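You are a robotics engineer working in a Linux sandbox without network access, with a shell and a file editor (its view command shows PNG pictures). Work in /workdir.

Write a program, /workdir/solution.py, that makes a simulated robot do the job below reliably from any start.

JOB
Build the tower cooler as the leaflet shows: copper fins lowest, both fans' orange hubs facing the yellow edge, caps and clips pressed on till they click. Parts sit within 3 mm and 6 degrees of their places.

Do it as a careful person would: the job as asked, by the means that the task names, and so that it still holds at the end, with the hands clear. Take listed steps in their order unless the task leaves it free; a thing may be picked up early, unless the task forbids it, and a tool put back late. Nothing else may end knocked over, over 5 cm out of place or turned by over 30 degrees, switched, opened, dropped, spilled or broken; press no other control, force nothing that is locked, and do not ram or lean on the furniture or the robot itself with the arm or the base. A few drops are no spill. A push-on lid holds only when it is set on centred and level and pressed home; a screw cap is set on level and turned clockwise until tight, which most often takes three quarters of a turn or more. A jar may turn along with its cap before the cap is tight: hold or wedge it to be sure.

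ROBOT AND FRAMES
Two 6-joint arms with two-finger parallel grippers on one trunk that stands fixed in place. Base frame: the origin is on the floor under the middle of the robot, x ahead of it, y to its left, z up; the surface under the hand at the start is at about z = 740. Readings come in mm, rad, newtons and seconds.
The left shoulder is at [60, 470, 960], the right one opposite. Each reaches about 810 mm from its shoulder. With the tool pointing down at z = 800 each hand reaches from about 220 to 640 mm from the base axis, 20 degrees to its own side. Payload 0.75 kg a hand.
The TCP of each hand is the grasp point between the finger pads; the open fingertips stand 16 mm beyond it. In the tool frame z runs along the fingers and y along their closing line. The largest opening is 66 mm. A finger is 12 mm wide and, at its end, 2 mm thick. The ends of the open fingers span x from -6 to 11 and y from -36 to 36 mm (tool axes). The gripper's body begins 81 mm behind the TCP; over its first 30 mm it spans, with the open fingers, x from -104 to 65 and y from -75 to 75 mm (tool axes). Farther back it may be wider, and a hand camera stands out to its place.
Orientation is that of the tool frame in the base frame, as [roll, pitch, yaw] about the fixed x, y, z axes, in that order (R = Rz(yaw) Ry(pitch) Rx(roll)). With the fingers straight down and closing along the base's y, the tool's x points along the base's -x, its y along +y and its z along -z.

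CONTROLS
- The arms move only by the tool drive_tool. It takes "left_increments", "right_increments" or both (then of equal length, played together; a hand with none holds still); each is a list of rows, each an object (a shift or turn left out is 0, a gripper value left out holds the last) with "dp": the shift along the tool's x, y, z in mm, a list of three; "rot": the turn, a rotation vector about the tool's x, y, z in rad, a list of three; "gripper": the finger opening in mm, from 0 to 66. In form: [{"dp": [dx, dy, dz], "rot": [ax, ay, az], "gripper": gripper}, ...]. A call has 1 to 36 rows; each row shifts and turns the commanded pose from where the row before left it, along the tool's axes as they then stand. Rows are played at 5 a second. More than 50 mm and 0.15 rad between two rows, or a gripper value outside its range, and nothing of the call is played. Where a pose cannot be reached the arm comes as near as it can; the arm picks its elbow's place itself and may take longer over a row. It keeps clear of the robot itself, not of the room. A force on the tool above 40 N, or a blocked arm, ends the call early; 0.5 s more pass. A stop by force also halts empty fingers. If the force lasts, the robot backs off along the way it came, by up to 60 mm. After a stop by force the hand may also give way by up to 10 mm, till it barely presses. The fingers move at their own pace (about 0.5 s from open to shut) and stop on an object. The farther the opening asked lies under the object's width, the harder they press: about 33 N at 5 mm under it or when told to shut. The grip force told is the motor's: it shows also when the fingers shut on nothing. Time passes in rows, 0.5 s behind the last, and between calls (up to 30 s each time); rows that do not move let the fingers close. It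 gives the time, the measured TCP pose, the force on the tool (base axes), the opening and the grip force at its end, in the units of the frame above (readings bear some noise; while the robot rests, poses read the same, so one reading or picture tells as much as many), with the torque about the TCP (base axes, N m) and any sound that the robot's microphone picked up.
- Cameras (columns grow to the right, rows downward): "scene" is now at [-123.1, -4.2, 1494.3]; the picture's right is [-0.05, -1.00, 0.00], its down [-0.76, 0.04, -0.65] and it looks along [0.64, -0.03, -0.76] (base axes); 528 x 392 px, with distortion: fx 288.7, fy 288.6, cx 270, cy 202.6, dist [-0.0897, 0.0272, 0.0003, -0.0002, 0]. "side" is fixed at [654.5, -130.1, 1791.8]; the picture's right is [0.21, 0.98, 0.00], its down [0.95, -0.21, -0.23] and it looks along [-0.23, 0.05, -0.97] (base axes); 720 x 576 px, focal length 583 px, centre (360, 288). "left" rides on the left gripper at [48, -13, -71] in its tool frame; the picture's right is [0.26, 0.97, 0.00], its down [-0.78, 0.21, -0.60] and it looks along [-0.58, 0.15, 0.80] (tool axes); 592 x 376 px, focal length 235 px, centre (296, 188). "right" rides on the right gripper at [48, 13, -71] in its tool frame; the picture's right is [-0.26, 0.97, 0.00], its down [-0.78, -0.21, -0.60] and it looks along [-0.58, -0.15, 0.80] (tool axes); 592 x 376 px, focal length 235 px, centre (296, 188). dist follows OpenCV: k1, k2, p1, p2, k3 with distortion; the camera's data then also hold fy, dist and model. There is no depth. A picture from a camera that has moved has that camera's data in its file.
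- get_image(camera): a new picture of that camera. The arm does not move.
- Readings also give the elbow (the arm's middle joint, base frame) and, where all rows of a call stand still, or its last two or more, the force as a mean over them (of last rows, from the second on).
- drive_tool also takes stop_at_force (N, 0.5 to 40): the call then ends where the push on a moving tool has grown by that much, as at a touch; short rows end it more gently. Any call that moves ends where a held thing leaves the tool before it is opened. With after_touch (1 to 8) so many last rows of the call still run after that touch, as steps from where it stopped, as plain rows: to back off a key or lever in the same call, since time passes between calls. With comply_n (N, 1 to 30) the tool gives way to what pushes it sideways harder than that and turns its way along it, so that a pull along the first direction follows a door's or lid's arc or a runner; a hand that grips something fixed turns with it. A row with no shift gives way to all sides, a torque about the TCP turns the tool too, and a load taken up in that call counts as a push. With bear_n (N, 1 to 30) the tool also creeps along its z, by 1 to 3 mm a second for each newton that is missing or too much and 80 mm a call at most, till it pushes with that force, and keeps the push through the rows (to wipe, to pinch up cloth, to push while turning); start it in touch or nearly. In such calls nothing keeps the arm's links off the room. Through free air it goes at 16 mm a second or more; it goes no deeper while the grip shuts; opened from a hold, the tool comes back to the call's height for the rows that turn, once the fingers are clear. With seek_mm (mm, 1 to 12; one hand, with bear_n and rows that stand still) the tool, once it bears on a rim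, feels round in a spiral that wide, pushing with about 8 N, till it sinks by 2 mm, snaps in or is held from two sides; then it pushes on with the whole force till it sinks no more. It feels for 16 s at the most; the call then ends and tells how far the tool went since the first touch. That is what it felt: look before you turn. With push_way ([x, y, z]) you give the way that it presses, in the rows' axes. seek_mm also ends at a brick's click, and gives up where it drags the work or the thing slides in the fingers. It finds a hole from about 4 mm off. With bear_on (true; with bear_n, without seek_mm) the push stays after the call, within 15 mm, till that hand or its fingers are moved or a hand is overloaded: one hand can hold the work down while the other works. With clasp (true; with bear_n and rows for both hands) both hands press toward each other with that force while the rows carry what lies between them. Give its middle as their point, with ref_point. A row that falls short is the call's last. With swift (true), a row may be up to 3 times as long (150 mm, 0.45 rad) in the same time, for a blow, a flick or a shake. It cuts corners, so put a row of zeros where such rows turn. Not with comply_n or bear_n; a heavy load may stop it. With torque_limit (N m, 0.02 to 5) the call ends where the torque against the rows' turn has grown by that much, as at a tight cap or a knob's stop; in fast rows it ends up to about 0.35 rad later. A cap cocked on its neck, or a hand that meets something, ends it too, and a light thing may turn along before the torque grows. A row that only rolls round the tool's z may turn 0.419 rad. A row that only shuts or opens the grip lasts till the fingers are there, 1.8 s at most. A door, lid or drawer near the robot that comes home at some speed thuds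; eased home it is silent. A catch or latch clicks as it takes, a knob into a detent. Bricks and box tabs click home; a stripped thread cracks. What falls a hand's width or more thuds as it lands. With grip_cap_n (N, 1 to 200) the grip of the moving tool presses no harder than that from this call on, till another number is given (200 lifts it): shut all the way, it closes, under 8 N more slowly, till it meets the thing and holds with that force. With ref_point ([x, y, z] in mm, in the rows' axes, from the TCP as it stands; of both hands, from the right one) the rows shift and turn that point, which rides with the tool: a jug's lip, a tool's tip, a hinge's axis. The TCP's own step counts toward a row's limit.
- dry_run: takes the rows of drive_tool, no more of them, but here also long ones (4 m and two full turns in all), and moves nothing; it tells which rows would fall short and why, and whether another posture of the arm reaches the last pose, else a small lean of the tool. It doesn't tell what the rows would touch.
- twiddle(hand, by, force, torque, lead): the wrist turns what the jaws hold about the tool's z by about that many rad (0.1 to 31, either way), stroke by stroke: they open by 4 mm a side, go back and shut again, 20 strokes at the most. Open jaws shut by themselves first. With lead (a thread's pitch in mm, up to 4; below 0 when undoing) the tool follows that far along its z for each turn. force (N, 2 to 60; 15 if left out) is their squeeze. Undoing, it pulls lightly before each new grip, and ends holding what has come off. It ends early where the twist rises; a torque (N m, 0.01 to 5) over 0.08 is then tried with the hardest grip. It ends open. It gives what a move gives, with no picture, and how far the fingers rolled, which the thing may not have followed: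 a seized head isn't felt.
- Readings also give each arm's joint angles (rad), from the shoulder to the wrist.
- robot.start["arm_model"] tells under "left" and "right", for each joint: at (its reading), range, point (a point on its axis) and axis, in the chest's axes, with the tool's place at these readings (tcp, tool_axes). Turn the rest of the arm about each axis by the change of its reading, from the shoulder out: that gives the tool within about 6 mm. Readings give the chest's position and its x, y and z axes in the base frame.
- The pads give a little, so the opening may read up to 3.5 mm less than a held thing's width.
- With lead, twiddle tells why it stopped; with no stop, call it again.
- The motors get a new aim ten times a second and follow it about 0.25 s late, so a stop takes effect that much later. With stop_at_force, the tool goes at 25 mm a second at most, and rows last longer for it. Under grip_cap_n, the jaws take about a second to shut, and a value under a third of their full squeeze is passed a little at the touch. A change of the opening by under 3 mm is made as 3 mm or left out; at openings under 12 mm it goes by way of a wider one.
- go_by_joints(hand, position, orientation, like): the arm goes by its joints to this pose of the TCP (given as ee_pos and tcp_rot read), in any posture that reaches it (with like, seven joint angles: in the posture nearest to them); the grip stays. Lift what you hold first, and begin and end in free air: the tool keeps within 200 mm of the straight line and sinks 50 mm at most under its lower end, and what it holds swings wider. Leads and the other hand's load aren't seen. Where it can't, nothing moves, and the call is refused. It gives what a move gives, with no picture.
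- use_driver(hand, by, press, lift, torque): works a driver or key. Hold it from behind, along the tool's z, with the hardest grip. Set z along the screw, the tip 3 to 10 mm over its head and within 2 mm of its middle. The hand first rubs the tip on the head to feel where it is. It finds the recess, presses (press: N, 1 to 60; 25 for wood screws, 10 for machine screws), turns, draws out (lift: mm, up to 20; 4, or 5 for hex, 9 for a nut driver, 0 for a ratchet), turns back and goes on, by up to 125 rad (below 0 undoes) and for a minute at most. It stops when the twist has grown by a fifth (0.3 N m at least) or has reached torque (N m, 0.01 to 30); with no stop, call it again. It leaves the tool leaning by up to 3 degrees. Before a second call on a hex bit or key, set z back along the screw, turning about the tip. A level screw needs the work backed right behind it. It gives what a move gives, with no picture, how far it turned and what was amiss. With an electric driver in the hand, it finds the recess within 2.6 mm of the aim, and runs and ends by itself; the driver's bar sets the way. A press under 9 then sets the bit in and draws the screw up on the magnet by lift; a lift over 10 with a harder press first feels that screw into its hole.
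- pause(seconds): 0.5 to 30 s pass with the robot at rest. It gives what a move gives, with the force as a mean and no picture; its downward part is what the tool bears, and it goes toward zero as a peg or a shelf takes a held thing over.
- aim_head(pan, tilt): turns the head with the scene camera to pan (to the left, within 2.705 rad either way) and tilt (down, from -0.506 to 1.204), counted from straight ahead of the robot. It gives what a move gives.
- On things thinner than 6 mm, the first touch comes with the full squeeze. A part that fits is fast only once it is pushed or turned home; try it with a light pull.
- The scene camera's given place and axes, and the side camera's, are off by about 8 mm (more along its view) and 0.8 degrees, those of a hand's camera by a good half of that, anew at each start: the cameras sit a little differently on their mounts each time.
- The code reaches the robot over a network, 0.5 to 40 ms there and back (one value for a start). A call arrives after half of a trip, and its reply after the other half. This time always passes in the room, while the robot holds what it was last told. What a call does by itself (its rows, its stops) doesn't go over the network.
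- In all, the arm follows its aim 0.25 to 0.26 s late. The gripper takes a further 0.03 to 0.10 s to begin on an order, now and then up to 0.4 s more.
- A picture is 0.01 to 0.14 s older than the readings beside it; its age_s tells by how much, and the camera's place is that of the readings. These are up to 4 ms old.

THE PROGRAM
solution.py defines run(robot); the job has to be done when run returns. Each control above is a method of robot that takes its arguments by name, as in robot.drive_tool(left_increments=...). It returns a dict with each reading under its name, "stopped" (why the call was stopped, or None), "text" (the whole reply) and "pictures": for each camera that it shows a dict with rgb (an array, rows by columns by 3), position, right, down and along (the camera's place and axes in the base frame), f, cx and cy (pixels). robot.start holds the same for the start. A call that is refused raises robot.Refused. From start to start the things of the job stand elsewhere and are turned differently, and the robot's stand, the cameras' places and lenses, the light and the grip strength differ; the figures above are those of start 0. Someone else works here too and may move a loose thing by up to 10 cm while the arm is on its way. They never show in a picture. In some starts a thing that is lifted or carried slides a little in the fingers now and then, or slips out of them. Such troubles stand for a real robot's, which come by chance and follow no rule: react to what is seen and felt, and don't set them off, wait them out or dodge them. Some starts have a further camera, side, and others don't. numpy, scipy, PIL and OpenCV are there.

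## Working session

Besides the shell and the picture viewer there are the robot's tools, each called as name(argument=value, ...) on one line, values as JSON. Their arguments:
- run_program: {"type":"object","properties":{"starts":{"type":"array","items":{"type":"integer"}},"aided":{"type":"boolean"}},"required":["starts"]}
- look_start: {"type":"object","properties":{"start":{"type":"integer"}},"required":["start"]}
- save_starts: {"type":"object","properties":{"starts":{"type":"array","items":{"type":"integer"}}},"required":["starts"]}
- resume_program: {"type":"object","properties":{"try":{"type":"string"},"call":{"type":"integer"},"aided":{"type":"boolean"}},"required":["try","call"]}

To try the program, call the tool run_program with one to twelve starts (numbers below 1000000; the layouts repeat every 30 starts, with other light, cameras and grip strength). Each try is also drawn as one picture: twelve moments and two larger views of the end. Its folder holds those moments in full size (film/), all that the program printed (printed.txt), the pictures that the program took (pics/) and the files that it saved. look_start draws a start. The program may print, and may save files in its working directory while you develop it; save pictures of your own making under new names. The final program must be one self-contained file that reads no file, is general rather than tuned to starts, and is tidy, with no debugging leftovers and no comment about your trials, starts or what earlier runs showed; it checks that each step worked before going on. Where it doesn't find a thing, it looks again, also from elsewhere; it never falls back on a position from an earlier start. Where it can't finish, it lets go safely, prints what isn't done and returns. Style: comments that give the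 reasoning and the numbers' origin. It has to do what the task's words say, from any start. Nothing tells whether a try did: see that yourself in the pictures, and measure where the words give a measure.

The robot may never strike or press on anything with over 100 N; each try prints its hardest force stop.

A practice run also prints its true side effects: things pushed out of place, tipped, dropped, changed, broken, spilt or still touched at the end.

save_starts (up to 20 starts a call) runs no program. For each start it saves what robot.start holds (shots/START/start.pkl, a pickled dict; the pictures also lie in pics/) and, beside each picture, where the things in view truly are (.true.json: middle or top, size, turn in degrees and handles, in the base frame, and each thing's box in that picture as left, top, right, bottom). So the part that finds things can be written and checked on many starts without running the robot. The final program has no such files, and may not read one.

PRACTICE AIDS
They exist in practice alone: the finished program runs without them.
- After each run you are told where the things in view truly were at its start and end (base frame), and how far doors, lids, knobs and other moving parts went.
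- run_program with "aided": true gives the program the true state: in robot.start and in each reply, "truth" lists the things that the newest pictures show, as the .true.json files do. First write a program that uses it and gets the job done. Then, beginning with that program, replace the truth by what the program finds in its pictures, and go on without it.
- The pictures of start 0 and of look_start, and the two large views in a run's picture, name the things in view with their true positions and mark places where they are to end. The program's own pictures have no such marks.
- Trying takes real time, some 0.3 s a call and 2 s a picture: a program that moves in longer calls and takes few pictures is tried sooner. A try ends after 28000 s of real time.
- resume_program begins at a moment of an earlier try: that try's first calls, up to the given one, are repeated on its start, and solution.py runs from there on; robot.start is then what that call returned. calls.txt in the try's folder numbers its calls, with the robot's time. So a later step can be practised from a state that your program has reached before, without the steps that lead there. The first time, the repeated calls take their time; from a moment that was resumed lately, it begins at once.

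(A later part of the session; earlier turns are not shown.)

```bash
cd /workdir && grep -n "" runs/060_start268/debug.txt | sed -n '1,400p' | grep -v "^[0-9]*:   survey" | cut -c1-200 | awk 'NR>30' | head -90; cat dev/show.py
```

```text
31:  68    load cradle 0.78 199 [ 0.03  0.01 -0.02 -0.04 -0.01 -0.02]
32:  70    put miss [-0.05 -0.27 -0.15]
33:  74    measure cradle 0.85 226 [ 0.32  0.38  0.43  0.15 -0.14  0.12] [0.62 0.64]
34:  76    measure core 0.75 565 [-1.7  -0.04 -0.63  0.15  0.28  0.04] [1.   0.86 0.58]
35:  78    measure core 0.78 414 [ 0.1  -0.02 -0.02 -0.06  0.05  0.12] [0.83 0.71 0.58]
36:  82    pick core right pitch 40 skew 0 miss [ 1.07 -0.41  0.81] width 5.9 6 22.0
37:  86    hauled 19 [-12. -14.   0.] lift 8 width 5.9
38:  89    measure core 0.79 413 [ 1.34 -2.81 -0.11  0.07  0.03 -4.96] [0.75 0.64 0.58]
39:  92    measure core 0.88 600 [ 2.85 -0.28  0.21 -0.19 -0.48  0.11] [0.92 0.93 0.58]
40:  94    measure core 0.89 446 [ 0.44 -0.03  0.03 -0.06 -0.11  0.1 ] [0.42 0.79 0.58]
41:  98    pick core left pitch 40 skew 0 miss [-0.42 -0.5  -0.72] width 39.9 39 22.4
42: 102    hauled 50 [-31.  40.   0.] lift 8 width 39.9
43: 105    measure core 0.91 428 [-9.43 -1.29  0.54  0.04 -0.03  3.73] [0.58 0.79 0.75]
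44: 105 route 270 -> 36 [('l', array([403., 132.])), ('r', array([329.,   2.]))]
45: 107    measure core 0.9 593 [ 0.23 -0.03 -0.27  0.01  0.05  0.05] [0.92 0.93 0.75]
46: 109    measure core 0.88 446 [ 0.08  0.19 -0.05  0.03 -0.05  0.06] [0.42 0.79 0.58]
47: 113    pick core left pitch 40 skew 0 miss [-1.16  0.79 -0.3 ] width 39.9 39 22.3
48: 117    hauled 50 [-26.  45.   0.] lift 8 width 39.9
49: 120    measure core 0.91 471 [-19.63  -2.93   0.05   0.01  -0.04   5.59] [0.67 0.79 0.75]
50: 120 route 200 -> 33 [('l', array([402., 130.])), ('r', array([333.,   8.]))]
51: 122    measure core 0.91 594 [ 0.39 -0.11  0.2  -0.03  0.06  0.02] [0.92 0.93 0.75]
52: 124    measure core 0.88 441 [-0.46  0.43 -0.24  0.04 -0.03  0.1 ] [0.42 0.79 0.58]
53: 128    pick core left pitch 40 skew 0 miss [ 0.34 -0.53  0.01] width 39.9 39 21.7
54: 132    hauled 40 [-23.  33.   0.] lift 8 width 39.9
55: 135    measure core 0.9 444 [-10.99  -1.12   0.44  -0.02  -0.06   3.34] [0.58 0.79 0.58]
56: 138    measure core 0.77 544 [-3.66  1.19 -0.3   0.18  0.39 -0.16] [0.83 0.86 0.75]
57: 140    measure core 0.73 370 [-0.48  0.14 -0.02 -0.03  0.13 -0.18] [0.5  0.71 0.58]
58: 144    pick core right pitch 40 skew 0 miss [-1.45 -0.28 -0.48] width 39.9 39 22.1
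59: 148    hauled 50 [-19. -48.   0.] lift 12 width 39.9
60: 151    measure core 0.4 390 [17.15 -4.52 -2.3  -0.09  0.03 13.73] [0.67 0.36 0.5 ]
61: 151    measure core 0.77 437 [ 4.87  3.11  0.63  0.01 -0.01 -2.26] [0.58 0.79 0.58]
62: 151 route 200 -> 18 [('r', array([332.,  -3.]))]
63: 153    measure core 0.76 528 [-0.85 -0.35 -0.95  0.09  0.04 -0.06] [0.67 0.86 0.75]
64: 155    measure core 0.74 376 [ 0.7   0.06  0.41 -0.12 -0.01 -0.01] [0.5  0.71 0.58]
65: 159    pick core right pitch 40 skew 0 miss [-0.99 -0.31 -0.61] width 39.9 39 22.0
66: 163    hauled 50 [-21. -46.   0.] lift 12 width 39.9
67: 166    measure core 0.47 385 [16.85  1.66 -0.3   0.2  -0.45 -5.51] [0.67 0.71 0.58]
68: 166    measure core 0.8 408 [-5.02  4.11 -0.05  0.03 -0.02 -2.12] [0.67 0.71 0.58]
69: 166 route 186 -> 19 [('r', array([331.,  -4.]))]
70: 168    measure core 0.8 733 [ 0.42  0.03  0.73  0.09 -0.08 -0.05] [1.   1.   0.42]
71: 170    measure core 0.8 648 [-0.28 -0.18 -0.11 -0.1   0.08 -0.07] [0.83 1.   0.58]
72: 174    pick core right pitch 15 skew 0 miss [0.57 1.16 0.46] width 39.9 39 21.4
73: 177    hauled 50 [-19. -44.   0.] lift 12 width 23.8
74: 180    measure core 0.47 701 [16.22 -1.57 -0.13 -0.32 -0.21 -1.9 ] [0.83 0.86 0.42]
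75: 180    measure core 0.78 721 [ 4.89  1.48 -0.18  0.08 -0.08 -2.01] [1.  1.  0.5]
76: 180 route 149 -> 16 [('r', array([332.,  -4.]))]
77: 182    measure core 0.8 736 [ 0.06  0.11  0.19  0.02 -0.01 -0.01] [1.   1.   0.58]
78: 184    measure core 0.17 655 [ 5.82 -2.73 -0.88  0.05 -0.06 -1.24] [0.   0.   0.42]
79: 184 Once more, as the core is not where it was.
80: 192    examine core [460.54  74.   795.55] 0 [[(0.82, True), (0.82, False)], [(0.85, True)], [(0.83, True)]] 0.0
81: 192 route 287 -> 36 [('l', array([404., 130.])), ('r', array([329.,   0.]))]
82: 194    measure core 0.89 597 [ 1.55 -0.51 -0.4  -0.3  -0.2   0.19] [0.75 0.93 0.75]
83: 196    measure core 0.87 440 [-0.1   0.18  0.03 -0.04 -0.05  0.07] [0.42 0.79 0.58]
84: 200    pick core left pitch 40 skew 0 miss [ 0.1  -0.43  0.32] width 39.9 39 21.5
85: 204    hauled 50 [-24.  49.   0.] lift 8 width 40.2
86: 207    measure core 0.53 453 [-16.78  -3.49   0.23  -0.01   0.33   6.43] [0.83 0.79 0.75]
87: 207    measure core 0.89 509 [-6.09 12.68  0.16  0.04 -0.06  7.17] [0.83 0.79 0.75]
88: 207 route 200 -> 46 [('r', array([414.,  63.])), ('l', array([387.,  94.])), ('r', array([332.,  -2.]))]
89: 210    measure core 0.78 632 [-4.29  1.56  0.62  0.18  0.53 -0.31] [1.   0.93 0.75]
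90: 212    measure core 0.79 506 [ 0.9  -0.05 -0.54 -0.04  0.01  0.03] [0.67 0.86 0.58]
91: 216    pick core right pitch 29 skew 0 miss [ 0.09 -0.19  0.5 ] width 39.9 39 22.2
92: 220    hauled 36 [-14. -35.   0.] lift 11 width 39.9
93: 223    measure core 0.7 583 [18.76 -1.51 -0.04 -0.19 -0.55 -2.23] [0.92 0.93 0.58]
94: 223 route 200 -> 37 [('l', array([389., 114.])), ('r', array([326.,   1.]))]
95: 226    measure core 0.9 606 [ 3.47 -1.08 -0.11  0.04  0.07  0.07] [1.   0.93 0.75]
96: 228    measure core 0.89 439 [ 0.52  0.19  0.25  0.01 -0.03  0.08] [0.42 0.79 0.58]
97: 232    pick core left pitch 40 skew 0 miss [-1.18  1.71 -0.64] width 39.9 39 21.7
98: 236    hauled 48 [-18.  49.   0.] lift 8 width 40.2
99: 239    measure core 0.49 441 [-11.87  -1.94   0.26   0.11   0.18   5.87] [0.75 0.79 0.75]
100: 239    measure core 0.9 522 [-9.2   8.71  0.03  0.03 -0.01  5.88] [0.67 0.86 0.75]
101: 239 route 200 -> 31 [('l', array([392., 112.])), ('r', array([333.,   8.]))]
102: 241    measure core 0.9 587 [ 0.69 -0.14  0.25  0.03 -0.04  0.07] [0.92 0.93 0.75]
103: 243    measure core 0.87 472 [-0.61  0.34 -0.33 -0.06  0.01  0.02] [0.42 0.79 0.58]
104: 247    pick core left pitch 40 skew 0 miss [-1.4   0.97  0.52] width 39.9 39 22.0
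105: 251    hauled 20 [-11.  18.  -0.] lift 8 width 39.9
106: 254    measure core 0.88 430 [-6.   -0.64  0.19 -0.02 -0.06  1.79] [0.33 0.79 0.58]
107: 257    measure core 0.78 534 [-3.78  1.37 -0.14  0.24  0.47 -0.05] [0.83 0.86 0.75]
108: 259    measure core 0.78 372 [ 0.08  0.09 -0.2  -0.01  0.09 -0.01] [0.5  0.71 0.58]
109: 264    pick core right pitch 40 skew 0 miss [0.92 0.37 0.67] width 39.9 39 21.7
110: 268    hauled 50 [-15. -48.   0.] lift 11 width 39.9
111: 271    measure core 0.41 384 [15.4  -1.68  1.08 -0.04 -0.44 -1.24] [0.67 0.71 0.58]
112: 271    measure core 0.79 434 [ 0.64  5.65  0.35  0.02 -0.01 -2.96] [0.58 0.79 0.58]
113: 271 route 200 -> 34 [('l', array([373.,  90.])), ('r', array([324.,   3.]))]
114: 274    measure core 0.86 753 [ 1.83 -1.53 -0.56 -0.17 -0.22 -0.03] [1.   1.   0.58]
115: 276    measure core 0.88 702 [ 1.59  0.47  0.82 -0.02 -0.16  0.05] [1.  1.  0.5]
116: 280    pick core left pitch 15 skew 0 miss [-0.6   0.05 -0.22] width 39.9 39 21.9
117: 284    hauled 8 [-5.  7.  0.] lift 8 width 40.2
118: 287    measure core 0.88 711 [-2.21 -1.41  0.22 -0.02 -0.04  2.3 ] [0.83 1.   0.67]
119: 290    measure core 0.8 546 [-2.65  1.33 -0.66  0.19  0.37  0.  ] [0.83 0.86 0.75]
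120: 292    measure core 0.77 376 [-0.2   0.17 -0.03 -0.01  0.06 -0.12] [0.5  0.71 0.58]
import sys; sys.path.insert(0,'/workdir/dev')
from off import *
run,st=int(sys.argv[1]),int(sys.argv[2]); ns=[int(a) for a in sys.argv[3:]]
L=pickle.load(open('/workdir/runs/%03d_start%d/log.pkl'%(run,st),'rb'))
ims=[]
for n in ns:
    e=next(e for e in L if e['n']>=n and e['name']=='get_image')
    d=list(e['out']['pictures'].values())[0]; im=cv2.imdecode(np.frombuffer(d['rgb'],np.uint8),1)[:,:,::-1].copy()
    cv2.putText(im,str(e['n']),(5,20),0,0.6,(0,255,255),2); ims.append(im)
ims+=[ims[0]*0]*(len(ims)%2)
cv2.imwrite('/workdir/v/a.png',np.vstack([np.hstack(ims[i:i+2]) for i in range(0,len(ims),2)]))
```

```bash
cd /workdir && sed -n '135,260p' runs/060_start268/debug.txt | cut -c1-260 | head -80; python dev/show.py 60 268 361 365 381 394 415 514
```

```text
 327    pick core right pitch 40 skew 0 miss [ 0.57 -0.01 -0.16] width 39.9 39 21.8
 331    hauled 50 [-19. -46.   0.] lift 12 width 39.9
 334    measure core 0.47 413 [16.27 -1.36  0.37 -0.07 -0.48 -1.37] [0.67 0.71 0.58]
 334    measure core 0.83 433 [-2.59  5.    0.18  0.06  0.02 -2.31] [0.67 0.79 0.58]
 334 route 44 -> 13 [('r', array([329.,   7.]))]
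 336    measure core 0.82 637 [-0.31 -0.12  1.19 -0.06  0.01 -0.12] [1.   0.93 0.75]
 338    measure core 0.85 494 [ 0.71  0.12 -1.05  0.06 -0.02  0.09] [0.83 0.86 0.75]
 342    pick core right pitch 29 skew 0 miss [-1.61 -2.16 -0.44] width 39.9 39 21.7
 346    hauled 20 [ -9. -18.   0.] lift 12 width 39.9
 349    measure core 0.82 501 [ 5.69 -0.36  0.37 -0.03  0.01 -1.54] [0.83 0.79 0.58]
 349 route 8 -> -2 []
 351    measure cradle 0.85 293 [ 0.17  0.08 -0.11 -0.14 -0.12  0.04] [0.62 0.89]
 353    measure cradle 0.85 223 [-0.28 -0.12  0.03  0.15  0.12 -0.04] [0.62 0.64]
 357    pick cradle right pitch 0 skew 0 miss [-0.19  0.13 -0.59] width 43.0 44.1 22.4
 359    load cradle 0.78 196 [-1.86 -0.07  0.26 -0.14  0.44 -0.16]
 361    load cradle 0.77 196 [-0.09  0.   -0.01  0.11 -0.06  0.05]
 361    measure core 0.92 246 [ 1.05 -0.5  -0.55 -0.03 -0.06 -0.1 ] [0.   0.14 0.5 ]
 365    measure core 0.14 434 [ 6.86  1.97  2.72  0.32 -0.15 -0.04] [0.   0.   0.33]
 365    over_seat cradle 0.14 152 0 [ 0.37  0.7   0.55 -0.11 -0.42  0.53]
 367    measure core 0.8 461 [ 0.56  0.23  0.29  0.11 -0.1   0.04] [0.5  0.5  0.58]
 367    over_seat cradle 0.31 137 0 [-0.38  1.5  -0.84  0.14 -0.74  0.21]
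 370    measure core 0.87 409 [-0.11  0.75 -0.42  0.06 -0.08 -0.  ] [1.   0.14 0.58]
 370    over_seat cradle 0.28 168 0 [-0.55  1.98 -0.28 -0.42 -0.22 -1.05]
 373    measure core 0.87 357 [-0.43 -0.71 -0.07 -0.06  0.15  0.02] [0.83 0.14 0.75]
 373    over_seat cradle 0.3 153 0 [ 1.39  1.94  0.49 -0.91 -0.24  0.58]
 381    examine cradle [411.79  -4.07 761.88] 168 [[(0.88, False), (0.91, False), (0.91, True)], [(0.89, True), (0.77, False)], [(0.77, False), (0.76, False)]] 0.0
 381    push along cradle [27.76 28.23 -5.7  -0.    0.    0.  ]
 394    examine cradle [438.05   2.12 755.25] 2 [[(0.79, True), (0.74, False), (0.74, False), (0.92, False), (0.92, False)], [(0.94, False), (0.94, False)], [(0.78, False), (0.78, False), (0.78, True)]] 0.0
 398    examine cradle [437.89   2.3  755.95] 1 [[(0.79, True), (0.74, False), (0.74, False), (0.92, False), (0.92, False)], [(0.94, False), (0.94, False)], [(0.78, False), (0.78, False), (0.78, True)], [(0.97, False), (0.97, False)], [(0.79, False), (0.78, Tr
 401    measure cradle 0.63 291 [ 0.58  0.01  0.29 -1.    1.    0.35] [0.94 0.72]
 403    measure cradle 0.64 236 [ 0.56  0.21  0.75  1.42 -0.48 -0.3 ] [0.88 0.64]
 407 Once more, as the fingers met something beside the cradle.
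 415    examine cradle [437.9    1.87 750.48] 179 [[(0.95, False), (0.89, False), (0.89, True)], [(0.96, False), (0.96, True)], [(0.76, False), (0.79, False), (0.79, False)]] 0.0
 415    push along cradle [-39.17   8.1    0.    -0.    -0.    -0.  ]
 432    examine cradle [402.36 -32.4  798.97] 100 [[(0.73, True)], [], [(0.79, False)]] 0.0
 444    round [(array([429., -30., 775.]), 89, 1, 0.24), (array([423., -51., 778.]), 106, 1, 0.42), (array([425., -48., 777.]), 103, 1, 0.4), (array([426., -68., 770.]), 150, 1, 0.37), (array([428., -62., 781.]), 134, 1, 0.25)]
 452    examine cradle [403.79 -98.03 789.7 ] 87 [[(0.81, True)], [], [(0.8, False)]] 0.0
 458    examine cradle [463.63 -95.29 758.64] 88 [[(0.77, False), (0.86, True)], [(0.79, False)], []] 0.0
 476    examine cradle [669.44 -47.8  740.83] 169 [[(0.78, False), (0.78, True), (0.77, False)], [(0.77, False)], []] 0.0
 489    examine cradle [647.6   53.85 796.13] 99 [[(0.75, True)], [], [(0.82, False)]] 0.0
 493    examine cradle [658.26 284.09 793.74] 113 [[(0.79, False), (0.82, False), (0.85, True)], [], [(0.76, True), (0.8, False)]] 0.0
 497    examine cradle [657.84 284.09 795.88] 113 [[(0.79, False), (0.82, False), (0.85, True)], [], [(0.76, True), (0.8, False)], [(0.76, True), (0.78, False)], [(0.77, True), (0.8, False)]] 0.0
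 497    push along cradle [ -1.84 -15.26 -36.93  -0.     0.     0.  ]
 502 Once more, as the left arm stopped in row 3 (left hand): the force on the tool changed by as much as was asked.
 514    examine cradle [423.94 -69.36 749.93] 180 [[(0.78, False), (0.88, True)], [(0.93, True), (0.89, False)], []] 0.0
 527    round []
 536    examine cradle [384.89 -55.55 786.64] 92 [[(0.78, False), (0.79, True)], [], []] 0.0
 540    examine cradle [404.02 -96.93 790.68] 87 [[(0.86, True)], [(0.77, False)], [(0.82, False)]] 0.0
 544    examine cradle [421.88 -68.2  787.91] 135 [[(0.76, False), (0.79, False)], [(0.84, False)], [(0.85, True)]] 0.0
 564    examine cradle [678.45 -49.13 740.  ] 172 [[(0.78, False), (0.78, False), (0.77, False)], [(0.79, True)], []] 0.0
 568    examine cradle [637.84 -48.73 797.42] 168 [[(0.75, False), (0.75, False), (0.76, True)], [], []] 0.0
 581    examine cradle [626.49 136.55 784.64] 59 [[(0.86, True), (0.85, False), (0.84, False), (0.82, False)], [(0.76, False)], []] 0.0
 591    examine cradle [641.13 254.12 779.72] 125 [[(0.77, False), (0.8, False), (0.84, True), (0.74, False)], [], []] 0.0
 595    examine cradle [350.11 289.76 792.93] 108 [[(0.87, True), (0.87, False)], [(0.74, False)], [(0.82, False)]] 0.0
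 599    examine cradle [626.69 181.19 787.15] 123 [[(0.78, False), (0.79, False), (0.85, True)], [], []] 0.0
 606    examine cradle [ 351.19 -501.26  790.91] 77 [[(0.78, True), (0.78, False), (0.78, False)], [], []] 0.0
 629    examine cradle [699.04  22.91 771.99] 47 [[(0.78, True)], [], []] 0.0
 642    examine cradle [601.34 -45.61 787.37] 124 [[(0.79, False), (0.74, False), (0.77, True), (0.75, False)], [], []] 0.0
 653    examine cradle [609.99 276.84 776.93] 41 [[(0.89, True), (0.9, False), (0.87, False)], [], [(0.77, False)]] 0.0
 657    examine cradle [618.24 294.73 771.13] 41 [[(0.84, False), (0.82, True), (0.73, False)], [], []] 0.0
 661    examine cradle [704.27 284.16 768.3 ] 157 [[(0.91, False), (0.91, True), (0.91, False)], [(0.74, False)], []] 0.0
 665    examine cradle [354.62 276.76 805.85] 101 [[(0.74, False)], [(0.73, False)], [(0.75, True)]] 0.0
 671    examine cradle [704.95 277.08 760.54] 152 [[(0.73, False), (0.91, True), (0.87, False)], [], []] 0.0
 675    examine cradle [442.43 373.58 750.56] 179 [[(0.84, True)], [], [(0.84, False)]] 0.0
 682    examine cradle [413.8   -7.15 761.44] 38 [[(0.95, True)], [], []] 0.0
 690    examine cradle [366.54 -42.27 840.74] 132 [[(0.79, False), (0.8, False), (0.84, True)], [], []] 0.0
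 697    examine cradle [620.3  106.36 798.55] 56 [[(0.74, False), (0.78, True)], [], []] 0.0
 699 FAIL no cradle can be found that lies fit for a grip
 705 built 0 cpu 647
```

```bash
cd /workdir && cat src/i_plan.py
```

```text
# ======================================================================================
# Planning: which hand takes a part, and how.  An upright tool is best.  Swinging the tips
# outward (pitch) gains up to 150 mm of reach; a grip askew turns the part as the fingers shut.
# ======================================================================================
TIP_HALF_WIDTH = 5.0
GENTLE = (0, 8, 15, 22, -10, -20)                       # degrees of pitch for putting a part on
ANY_PITCH = GENTLE + (29, 35, 40, 45, 50, 55, -30, -40)
STEEP = (45, 40, -40)                                   # the most that keeps the hand's body off the mat
ROLL = np.arange(0, 64, 9) * DEG                        # so far the hand turns with a part that it rolls up,
TIP_UP = np.array([73, 83, 93]) * DEG                   # and then it only draws the part's top along
Way = collections.namedtuple("Way", "cost part arm grip goal blockers")


class Hold:
    """A place to pinch a part: a frame with the fingertips at its origin, the closing line along
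    y and the hand along z.  Only a `true` hold is good enough for putting the part on."""

    def __init__(self, frame, width, cost=0.0, skews=(0,), true=False, spare=14.0, beyond=0.0, circular=False):
        self.frame, self.width, self.cost, self.skews, self.true = frame, width, cost, skews, true
        self.spare = spare          # how much wider the fingers open
        self.beyond = beyond        # how far pitched tips pass the place
        self.circular = circular    # whether every skew is as good as none


OVER_BAR = Hold(shift(z=17.5) @ turn(z=90 * DEG), 10, true=True)      # a clip from above


def holds(part):
    askew, lying = (0, 12, -12, 24, -24, 34, -34), turn(y=-90 * DEG)
    if part.kind == "core":     # low down, or a pull would tip it: the copper block, a tab, a pair of rods or one rod
        found = [Hold(shift(x, 0, z), 39, abs(x) / 3, spare=16) for x, z in ((0, 23), (12, 22), (-12, 22), (22, 21), (-22, 21), (30, 21), (-30, 21))]
        found += [Hold(shift(x, 0, 17.5), 23.6, 20, spare=16) for x in (-53, 53)]
        found += [Hold(shift(0, y, 36) @ turn(z=90 * DEG), 40, 20, spare=10, beyond=5) for y in (-12, 12)]
        return found + [Hold(shift(x, y, 34) @ turn(z=np.arctan2(y, x) + a * DEG), 6, 25, spare=9, beyond=5)
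                        for x, y in PIPES + POSTS for a in (-70, -50, -25, 0, 25, 50, 70)]
    if part.kind == "fan":
        return [Hold(shift(x, 0, 72), 25, abs(x), askew + (46, -46), x == 0, 20) for x in (0, 15, -15, 28, -28)]
    if part.kind == "cap":      # one on its side may lie against something, so it can be taken off its middle or by its ends
        return {0: [Hold(shift(z=4), 12, 0, range(-90, 90, 15), True, circular=True)],
                90: [Hold(shift(4.8, 0, 6) @ lying, 12, beyond=1.5)]
                + [Hold(shift(4.8, 0, z) @ lying, 12, 12, spare=8) for z in (2.5, 9.5)]
                + [Hold(shift(4.8, y, 6) @ lying @ turn(z=90 * DEG), 12.3, 20, spare=8) for y in (-3, 3)],
                180: [Hold(shift(z=8.3) @ turn(y=np.pi), 12, 0, range(0, 360, 20), circular=True)]}[tilt_of(part.pose)]
    if part.kind == "clip":
        if tilt_of(part.pose) == 0:
            return [OVER_BAR]
        across = lying @ turn(z=90 * DEG)       # the bar beside the socket, the bar with the socket, or the socket
        return ([Hold(shift(3, y, 19.35) @ across, 9.3, 5 + abs(abs(y) - 33), askew + (46, -46), True) for y in (-33, 33, -27, 27, -39, 39, -21, 21)]
                + [Hold(shift(3, 0, 12) @ across, 24, 0, askew[:3]), Hold(shift(3, 0, 6) @ lying, 12, 25, askew[:5]),
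                   Hold(shift(2, 0, 2) @ lying, 12, 35, askew[:5])])
    floor = POCKET_FLOOR if part.kind == "cradle" else 0.0
    found = [Hold(shift(x, 0, floor + 2), 44.1, abs(x), askew, abs(x) < 20) for x in (0, 12, -12, 27, -27)]
    if part.kind == "cradle":   # or one of its walls
        found += [Hold(shift(0, y, floor + 3), 3, 45, askew + (46, -46)) for y in (-49.5, 49.5)]
        found += [Hold(shift(x, y, floor + 3) @ turn(z=90 * DEG), 3.6, 55, askew[:3]) for x in (-42.3, 42.3) for y in (-35, 35)]
    return found


class Grip:
    """A hold with a turn of the hand.  `tool` is the hand's pose in the part's frame as the
    fingers shut, and `held` the part's pose in the tool frame afterwards."""

    def __init__(self, hold, flip, pitch=0.0, skew=0.0):
        self.hold, self.pitch, self.skew = hold, pitch, 0.0 if hold.circular else skew
        frame = hold.frame @ shift(hold.beyond * np.sign(pitch) * np.cos(flip), 0, TIP_HALF_WIDTH * abs(np.sin(pitch)))
        self.tool = frame @ pointing_down(flip + skew, pitch) @ shift(*-TIP)
        self.held = inv(frame @ pointing_down(flip, pitch) @ shift(*-TIP))
        self.opening = min(WIDEST, hold.width / np.cos(self.skew) + 2 * TIP_HALF_WIDTH * abs(np.tan(self.skew)) + hold.spare)


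def grips(part, pitches, true):
    """(cost, grip), cheapest first."""
    options = [(hold.cost + abs(pitch) * (1 + (pitch < 0) / 4) + 1.5 * abs(skew) * (not hold.circular), hold, flip, pitch, skew)
               for hold in holds(part) if hold.true or not true
               for skew in hold.skews if hold.circular or not true or abs(skew) <= 12
               for flip in (0, np.pi) for pitch in pitches]
    options.sort(key=lambda option: option[0])
    return ((cost, Grip(hold, flip, pitch * DEG, skew * DEG)) for cost, hold, flip, pitch, skew in options)


def posture_cost(arm, T):
    """A stretched arm or a wrist near its stops leaves little room for corrections."""
    q = arm.joints_for(T)
    return max(0.0, arm.stretch(T) - REACH + 25) / 3 + 2 * abs(q[5]) + 10 * max(0.0, abs(q[5]) - 2.3) + 3 * abs(q[3])


def can_work(arm, T, rise):
    """Whether the hand gets to a pose and straight up from it."""
    return arm.reaches(T, 6) and arm.reaches(shift(z=rise) @ T, 4) and abs(arm.joints_for(T)[5] - arm.joints_for(shift(z=rise) @ T)[5]) < 1


def ground_points(kind, pose):
    """Points about 12 mm apart under a part that lies square to the axes."""
    corners = corners_of(kind, pose)
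    return lattice(*(np.linspace(a, b, int((b - a) / 12) + 2) for a, b in zip(corners.min(0)[:2], corners.max(0)[:2])), 0)


def half_size(kind, pose):
    """A level frame on the mat under a part's middle, and the part's half length and half width in it."""
    frame = shift(*centre_of(kind, pose)[:2], TABLE) @ turn(z=heading(pose, level_axis(pose)))
    return frame, np.abs(carry(inv(frame), corners_of(kind, pose))).max(0) * (1, 1, 0)


def pushed(kind, pose, point, stroke):
    """Where a part ends if a point of it is pushed along.  The friction under it is taken to act
    on a ring at the mean distance of its underside from its middle."""
    frame, half = half_size(kind, pose)
    centre, spread, move = frame[:3, 3], half @ half / 3.5, np.eye(4)
    for _ in range(8):
        pivot = carry(move, centre)
        lever = np.cross(UP, carry(move, point) - pivot)
        spin = lever @ stroke / 8 / (spread + lever @ lever)
        move = shift(*pivot + stroke / 8 - spin * lever) @ turn(z=spin) @ shift(*-pivot) @ move
    return move @ pose


def lies_on(upper, lower):
    """Whether lifting one part would disturb another.  Between two that only touch, a small
    or a higher one counts as the upper."""
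    def rank(part):
        return part.kind in ("cap", "clip"), middle(part)[2]

    if "core" in (upper.kind, lower.kind) or norm(upper.pose[:3, 3] - lower.pose[:3, 3]) > 130 or rank(upper) <= rank(lower):
        return False
    points = carry(upper.pose, SHAPES[upper.kind].edges[:, :3])
    return any(SHAPES[lower.kind].depth(carry(inv(lower.pose), points - rise * UP)).max() > 0 for rise in (4, 10, 20))


class Planner(Bench):
    def in_the_way(self, T, opening, but=None, margin=2.0, under=()):
        """The parts that the hand would touch on coming down to pose T; None if it would touch the bench
        or (beyond doubt, on a grid this coarse) a prop, or if its body would come low over things that are not known."""
        points, body = carry(T, hand_points(opening)), carry(T, HAND_BODY)
        unknown = ~self.mat[cells(body[body[:, 2] < TABLE + 26])]
        if (points[:, 2].min() < TABLE - 1.5 or self.leeway_of(points) < margin - 5
                or body[:, 2].min() < TABLE + 9 or unknown.sum() > 0.1 * len(unknown)):
            return None
        touched = []
        for part in self.standing(but):
            near = points[(norm(points[:, :2] - part.pose[:2, 3], axis=1) < 95) & (points[:, 2] < CRUISE)]
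            near = np.vstack([near + rise * UP for rise in (0, 5, 12)])
            if len(near) and self.shape_of(part).depth(carry(inv(part.pose), near)).max() > (1.0 if part in under else -margin):
                touched.append(part)
        return touched

    def lying_on(self, part):
        return [p for p in self.loose if p is not part and lies_on(p, part)]

    def picks(self, arm, part, pitches=ANY_PITCH, true=False, limit=14):
        """The arm's cheapest ways to take a part: (cost, grip, parts to clear away first)."""
        found, shape = [], self.shape_of(part)
        if norm(part.pose[:2, 3] - arm.shoulder[:2]) > REACH + HAND:
            return found
        under = [p for p in self.loose if p is not part and lies_on(part, p)] + [self.core] * int(part.pose[2, 3] > TABLE + 20)
        for cost, grip in grips(part, pitches, true):
            T = part.pose @ grip.tool
            if (not can_work(arm, T, 25) or shape.depth(carry(grip.tool, hand_points(grip.opening))).max() > -1.0
                    or (part is self.core and not clears_rods(grip.tool, grip.opening))):
                continue
            blockers = self.in_the_way(T, grip.opening, part, under=under)
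            if blockers is not None and not set(blockers) & {self.core, *under}:
                failures = sum(norm(offset(tool, grip.tool) * (1, 1, 1, 20, 20, 20)) < 8 for tool in part.failed)
                crowding = max(10 - self.leeway_of(carry(T, finger_points(grip.opening))), 0)
                found.append((cost + posture_cost(arm, T) + 80 * len(blockers) + 25 * failures + 8 * crowding, grip, blockers))
                limit -= not (blockers or crowding)
                if not limit:
                    break
        return sorted(found, key=lambda pick: pick[0])

    def best_goal(self, arm, held, width, goals, rise, part=None, bound=np.inf):
        """Of the goals (cost, pose), cheapest first, the best for a part held this way: (cost, pose)."""
        best, tool = (bound, None), inv(held)
        for cost, goal in goals:
            T = goal @ tool
            if cost >= best[0]:
                break
            if T[2, 2] < -0.55 and can_work(arm, T, rise) and cost + posture_cost(arm, T) < best[0]:
                if self.in_the_way(T, width + 6, part, 0.3) == []:
                    best = cost + posture_cost(arm, T), goal
        return best

    def plan(self, part, goals, rise, pitches=ANY_PITCH, true=False):
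        """The cheapest way to bring a part to one of the goals, or None."""
        best, way = np.inf, None
        for arm in self.arms:
            for cost, grip, blockers in self.picks(arm, part, pitches, true, 40 if true else 14):
                more, goal = self.best_goal(arm, grip.held, grip.hold.width, goals, rise, part, best - cost)
                if goal is not None:
                    best, way = cost + more, Way(cost + more, part, arm, grip, goal, blockers)
        return way

    def brushed(self, arm, part, start, end, in_hole=False):
        """The other parts that the shut hand would touch while it pushes a part; None if it cannot make that push."""
        if not (can_work(arm, start, 25) and arm.reaches(end, 3)):
            return None
        touched = set()
        for share in (0, 1, 0.5, 0.25, 0.75):
            near = self.in_the_way(start + share * (end - start), 0, part if share or in_hole else None)
            if near is None or part in near or self.core in near:
                return None
            touched.update(near)
        return list(touched)

    def best_push(self, arm, part, cost_at, height=2.0):
        """The push, this high above the mat, that lowers cost_at(the part's pose) most; or None.  The fingertips' lower
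        corner goes beside the part, behind a clip's bar, or into a hole.  In place of a grip, this way has the hand's two poses."""
        frame, half = half_size(part.kind, part.pose)
        inward, room = unit((arm.shoulder - frame[:3, 3]) * (1, 1, 0)), self.room([part])
        contacts = [(carry(frame, (normal + along * np.cross(UP, normal)) * half + height * UP), -frame[:3, :3] @ normal, (9, 15))
                    for normal in np.array([(1, 0, 0), (0, 1, 0), (-1, 0, 0), (0, -1, 0)]) for along in (-0.8, 0, 0.8)]
        if part.kind == "clip":
            contacts += [(carry(part.pose, (0, y, 19)) * (1, 1, 0) + (TABLE + 5) * UP, inward, (15, 19)) for y in (-36, -26, -16, 16, 26, 36)]
        elif part.kind not in ("fan", "cap") and not part.awkward:
            deck = CRADLE_DECK if part.kind == "cradle" else PLATE
            contacts += [(carry(part.pose, (x, y, deck - 3.5)), inward, (0,)) for x, y in PIPES + POSTS]
        best = Way(cost_at(part.pose) - 4, *[None] * 5)
        for (point, way, backs), stroke in itertools.product(contacts, (70, 50, 30, 15)):
            pose = pushed(part.kind, part.pose, point, stroke * way)
            cost = cost_at(pose) if room[cells(corners_of(part.kind, pose))].min() > 3 else np.inf
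            for back, pitch in itertools.product(backs, np.array((0, 29, 35, 40, 44, 48)) * DEG):
                T = pointing_down(np.arctan2(-inward[1], -inward[0]), pitch) @ shift(*-TIP - (TIP_HALF_WIDTH, 0, 0))
                start, end = shift(*point - back * way) @ T, shift(*point + stroke * way) @ T
                near = self.brushed(arm, part, start, end, not back) if cost < best.cost and (back or pitch) else None
                if near is not None:
                    more = sum(40 if other.kind == "fan" else 5 for other in near)      # a fan falls easily
                    best = min(best, Way(cost + more, part, arm, (start, end), pose, near), key=lambda option: option.cost)
        return best if best.part and corners_of(part.kind, part.pose)[:, 2].min() < TABLE + 4 else None

    def push_into_reach(self, part):
        """The push that does most to bring a grip within reach, or None."""
        arm, tools = self.nearest_arm(middle(part)), [Grip(hold, flip, 45 * DEG).tool for hold in holds(part) for flip in (0, np.pi)]
        return self.best_push(arm, part, lambda pose: min(arm.stretch(pose @ tool) for tool in tools) + norm(centre_of(part.kind, pose) - arm.shoulder) / 2)

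    def push_clear(self, part):
        """The push that does most to get a part away from the others, and nearer if it is far; or None."""
        room = self.room([part])

        def cost_at(pose):
            far = min(norm(pose[:2, 3] - arm.shoulder[:2]) for arm in self.arms) - 560
            return max(far, 0) / 3 - 3 * min(room[cells(corners_of(part.kind, pose))].min(), 25)

        return min(filter(None, (self.best_push(arm, part, cost_at) for arm in self.arms)), key=lambda way: way.cost, default=None)

    def best_roll(self, part, pose, room):
        """The best way to roll a part that lies flat at this pose up onto an edge, or None.  In place of
        a grip, it has the frame of that edge and the hand's poses in it."""
        (frame, half), top = half_size(part.kind, pose), corners_of(part.kind, pose)[:, 2].max()
        thickness, ways = 25 if part.kind == "fan" else 22, []
        for quarter, flip, pitch, arm in itertools.product(range(4), (0, np.pi), (0, 12, 24, 35, -15), self.arms):
            width, length = np.roll(half[:2], quarter)
            edge = shift(z=top - thickness - TABLE) @ frame @ turn(z=quarter * np.pi / 2) @ shift(y=-length)
            # One fingertip goes 8 mm down the side, and the other as far across the top as it can.
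            hand = shift(0, -31.5, TIP_HALF_WIDTH * abs(np.sin(pitch * DEG))) @ pointing_down(flip, pitch * DEG) @ shift(*-TIP)
            hands = [turn(x=angle) @ shift(0, 2 * length, thickness - 8) @ turn(x=-7.3 * DEG - max(angle - ROLL[-1], 0)) @ hand
                     for angle in (*ROLL, *TIP_UP)]
            poses = [edge @ T for T in hands]
            if (can_work(arm, poses[0], 35) and all(arm.reaches(T, 10) for T in poses)
                    and np.abs(np.diff([arm.joints_for(T) for T in poses], axis=0)).max() < 0.6):
                near = [self.in_the_way(T, WIDEST, part) for T in poses]
                landing = room[cells(carry(edge, lattice(np.linspace(-width, width, 5), (-10, -20, -32), 0)))].min()
                if None not in near and self.core not in sum(near, []) and landing > 0:
                    near, failures = list(set(sum(near, []))), sum(norm(offset(T, poses[0])) < 15 for T in part.failed)
                    cost = abs(pitch) + length + max(posture_cost(arm, T) for T in poses) + 80 * len(near) + 25 * failures
                    ways.append(Way(cost, part, arm, (edge, hands), None, near))
        return min(ways, key=lambda way: way.cost, default=None)

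    def push_to_roll(self, part):
        """The push that does most to bring a part that lies flat to where it can be rolled, or None.
        That takes some room, and a place within 480 mm of a shoulder."""
        room, stretch = self.room([part]), np.min([norm((BENCH - arm.shoulder)[:, :2], axis=1) for arm in self.arms], axis=0)
        drawbacks = np.maximum(stretch - 480, 0) + np.maximum(330 - BENCH[:, 0], 0) + 3 * np.maximum(85 - room.ravel(), 0)

        def cost_at(pose):
            roll = self.best_roll(part, pose, room)
            return roll.cost if roll else 300 + (drawbacks + norm((BENCH - centre_of(part.kind, pose))[:, :2], axis=1) / 2).min()

        return min(filter(None, (self.best_push(arm, part, cost_at, 15) for arm in self.arms)), key=lambda way: way.cost, default=None)

    def best_shove(self, part):
        """The best push that knocks a part over the right way or off what it leans on, or None.
        Its grip is as with best_push."""
        points, room, ways = carry(part.pose, SHAPES[part.kind].edges[:, :3]), self.room([part]), []
        top, face = points[:, 2].max() - 7, part.pose[:3, {"fan": 1, "clip": 0}.get(part.kind, 2)]
        # Near its top is best, but there the tower may be in the way.
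        for height, angle in itertools.product((top, min(top, middle(part)[2])), np.arange(0, 360, 30) * DEG):
            way, layer = np.array([np.cos(angle), np.sin(angle), 0]), points[np.abs(points[:, 2] - height) < 7]
            before, after = (np.array([self.tower.depth(carry(inv(self.core.pose), P)).max(), -self.leeway_of(P)]) for P in (points, points + 25 * way))
            if (after > np.maximum(before, 0) + 3).any():       # it would be jammed against the tower, or shift a prop
                continue
            stroke = 30 - ((layer - layer.mean(0)) @ way).min()
            point = np.r_[layer.mean(0)[:2], height] + (30 - stroke) * way
            # A cradle has to fall onto its underside.
            falls = -face @ way if part.kind == "cradle" and face[2] > -0.5 else abs(face @ way)
            there = middle(part) + 60 * way
            cost = (4 * (top - height) - 200 * falls - 2 * min(room[cells(there)], 70) + 4 * max(self.brink - there[0], 0)
                    + min(norm((there - arm.shoulder)[:2]) for arm in self.arms) / 3)
            for arm, pitch, yaw in itertools.product(self.arms, np.array((0, 20, 35, 45, -25)) * DEG, (0, -1.3, 1.3)):
                T = pointing_down(np.arctan2(*(point - arm.shoulder)[1::-1]) + yaw, pitch) @ shift(*-TIP)
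                start, end = shift(*point - 16 * way) @ T, shift(*point + stroke * way) @ T
                near = self.brushed(arm, part, start, end)
                if near is not None:
                    failures = sum(norm((T - start)[:3, 3]) < 20 for T in part.failed)
                    ways.append(Way(cost + 30 * abs(pitch) + 10 * abs(yaw) + 80 * (len(near) + failures), part, arm, (start, end),
                                    shift(*40 * way) @ part.pose, near))
        return min(ways, key=lambda way: way.cost, default=None)

    # ---- room on the mat
    def room(self, but=(), reserved=NOWHERE):
        """For each cell, the distance to the nearest thing, if the parts in `but` were gone."""
        bare = self.mat.copy()
        for part in but:
            bare |= footprint(part.kind, part.pose, 12 if part.kind in ("fan", "core") else 8) & ~self.props
        for part in self.standing():
            if part not in but:
                bare &= ~footprint(part.kind, part.pose, 12 if part.kind in ("fan", "core") else 0)
        return depth_in(bare & ~reserved)

    def spots(self, part, rest, reserved=NOWHERE):
        """All (cost, pose) at which a part can rest on bare mat; it is better with room around it, near by, and off the brink."""
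        outline, room, found = ground_points(part.kind, rest), self.room(reserved=reserved), []
        places = lattice(np.arange(270, 620, 10), np.arange(-450, 300, 10), 0)
        drawbacks = norm(places[:, :2] - part.pose[:2, 3], axis=1) / 50 + np.maximum(self.brink - places[:, 0], 0) / 5
        for yaw in np.arange(0, 360, 20) * DEG:
            spare, pose = room[cells(places[:, None] + carry(turn(z=yaw), outline))].min(1), turn(z=yaw) @ rest
            costs = 2 * np.maximum(22 - spare, 0) + drawbacks
            found += [(cost, shift(*place) @ pose) for cost, place in zip(costs[spare >= 8], places[spare >= 8])]
        return found

    def handy_spots(self, part, rest, reserved=NOWHERE, arm=None):
        """The best of those spots that an upright hand (the right one, if none is named) reaches easily."""
        shoulder = (arm or self.arms[1]).shoulder[:2]
        spots = [(cost + max(norm(pose[:2, 3] - shoulder) - 500, 0) / 3, pose) for cost, pose in self.spots(part, rest, reserved)]
        return sorted(spots, key=lambda spot: spot[0])[:900]

    def relay_spots(self, part, finals):
        """The best spots at which one of these (cost, arm, grip) can take a part."""
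        spots = self.spots(part, on_mat(part.kind, tilt_of(part.pose)))
        poses = np.array([pose for _, pose in spots]).reshape(-1, 4, 4)
        first = self.nearest_arm(part.pose[:3, 3])
        base = np.maximum(norm(poses[:, :2, 3] - first.shoulder[:2], axis=1) - 540, 0) / 3 + [cost for cost, _ in spots]
        options, goals = [], {}
        for cost, arm, grip in finals:
            stretch = norm((poses @ grip.tool @ (0, 0, -HAND, 1))[:, :3] - arm.shoulder, axis=1)
            options += [(cost + base[k] + max(stretch[k] - REACH + 40, 0) / 2, k, arm, grip) for k in np.flatnonzero(stretch < REACH - 15)]
        for cost, k, arm, grip in sorted(options, key=lambda option: option[0])[:3000]:
            T = poses[k] @ grip.tool
            if len(goals) < 300 and k not in goals and arm.reaches(T, 20) and self.in_the_way(T, grip.opening, part, 5) == []:
                goals[k] = cost + posture_cost(arm, T), poses[k]
        return sorted(goals.values(), key=lambda goal: goal[0])
```

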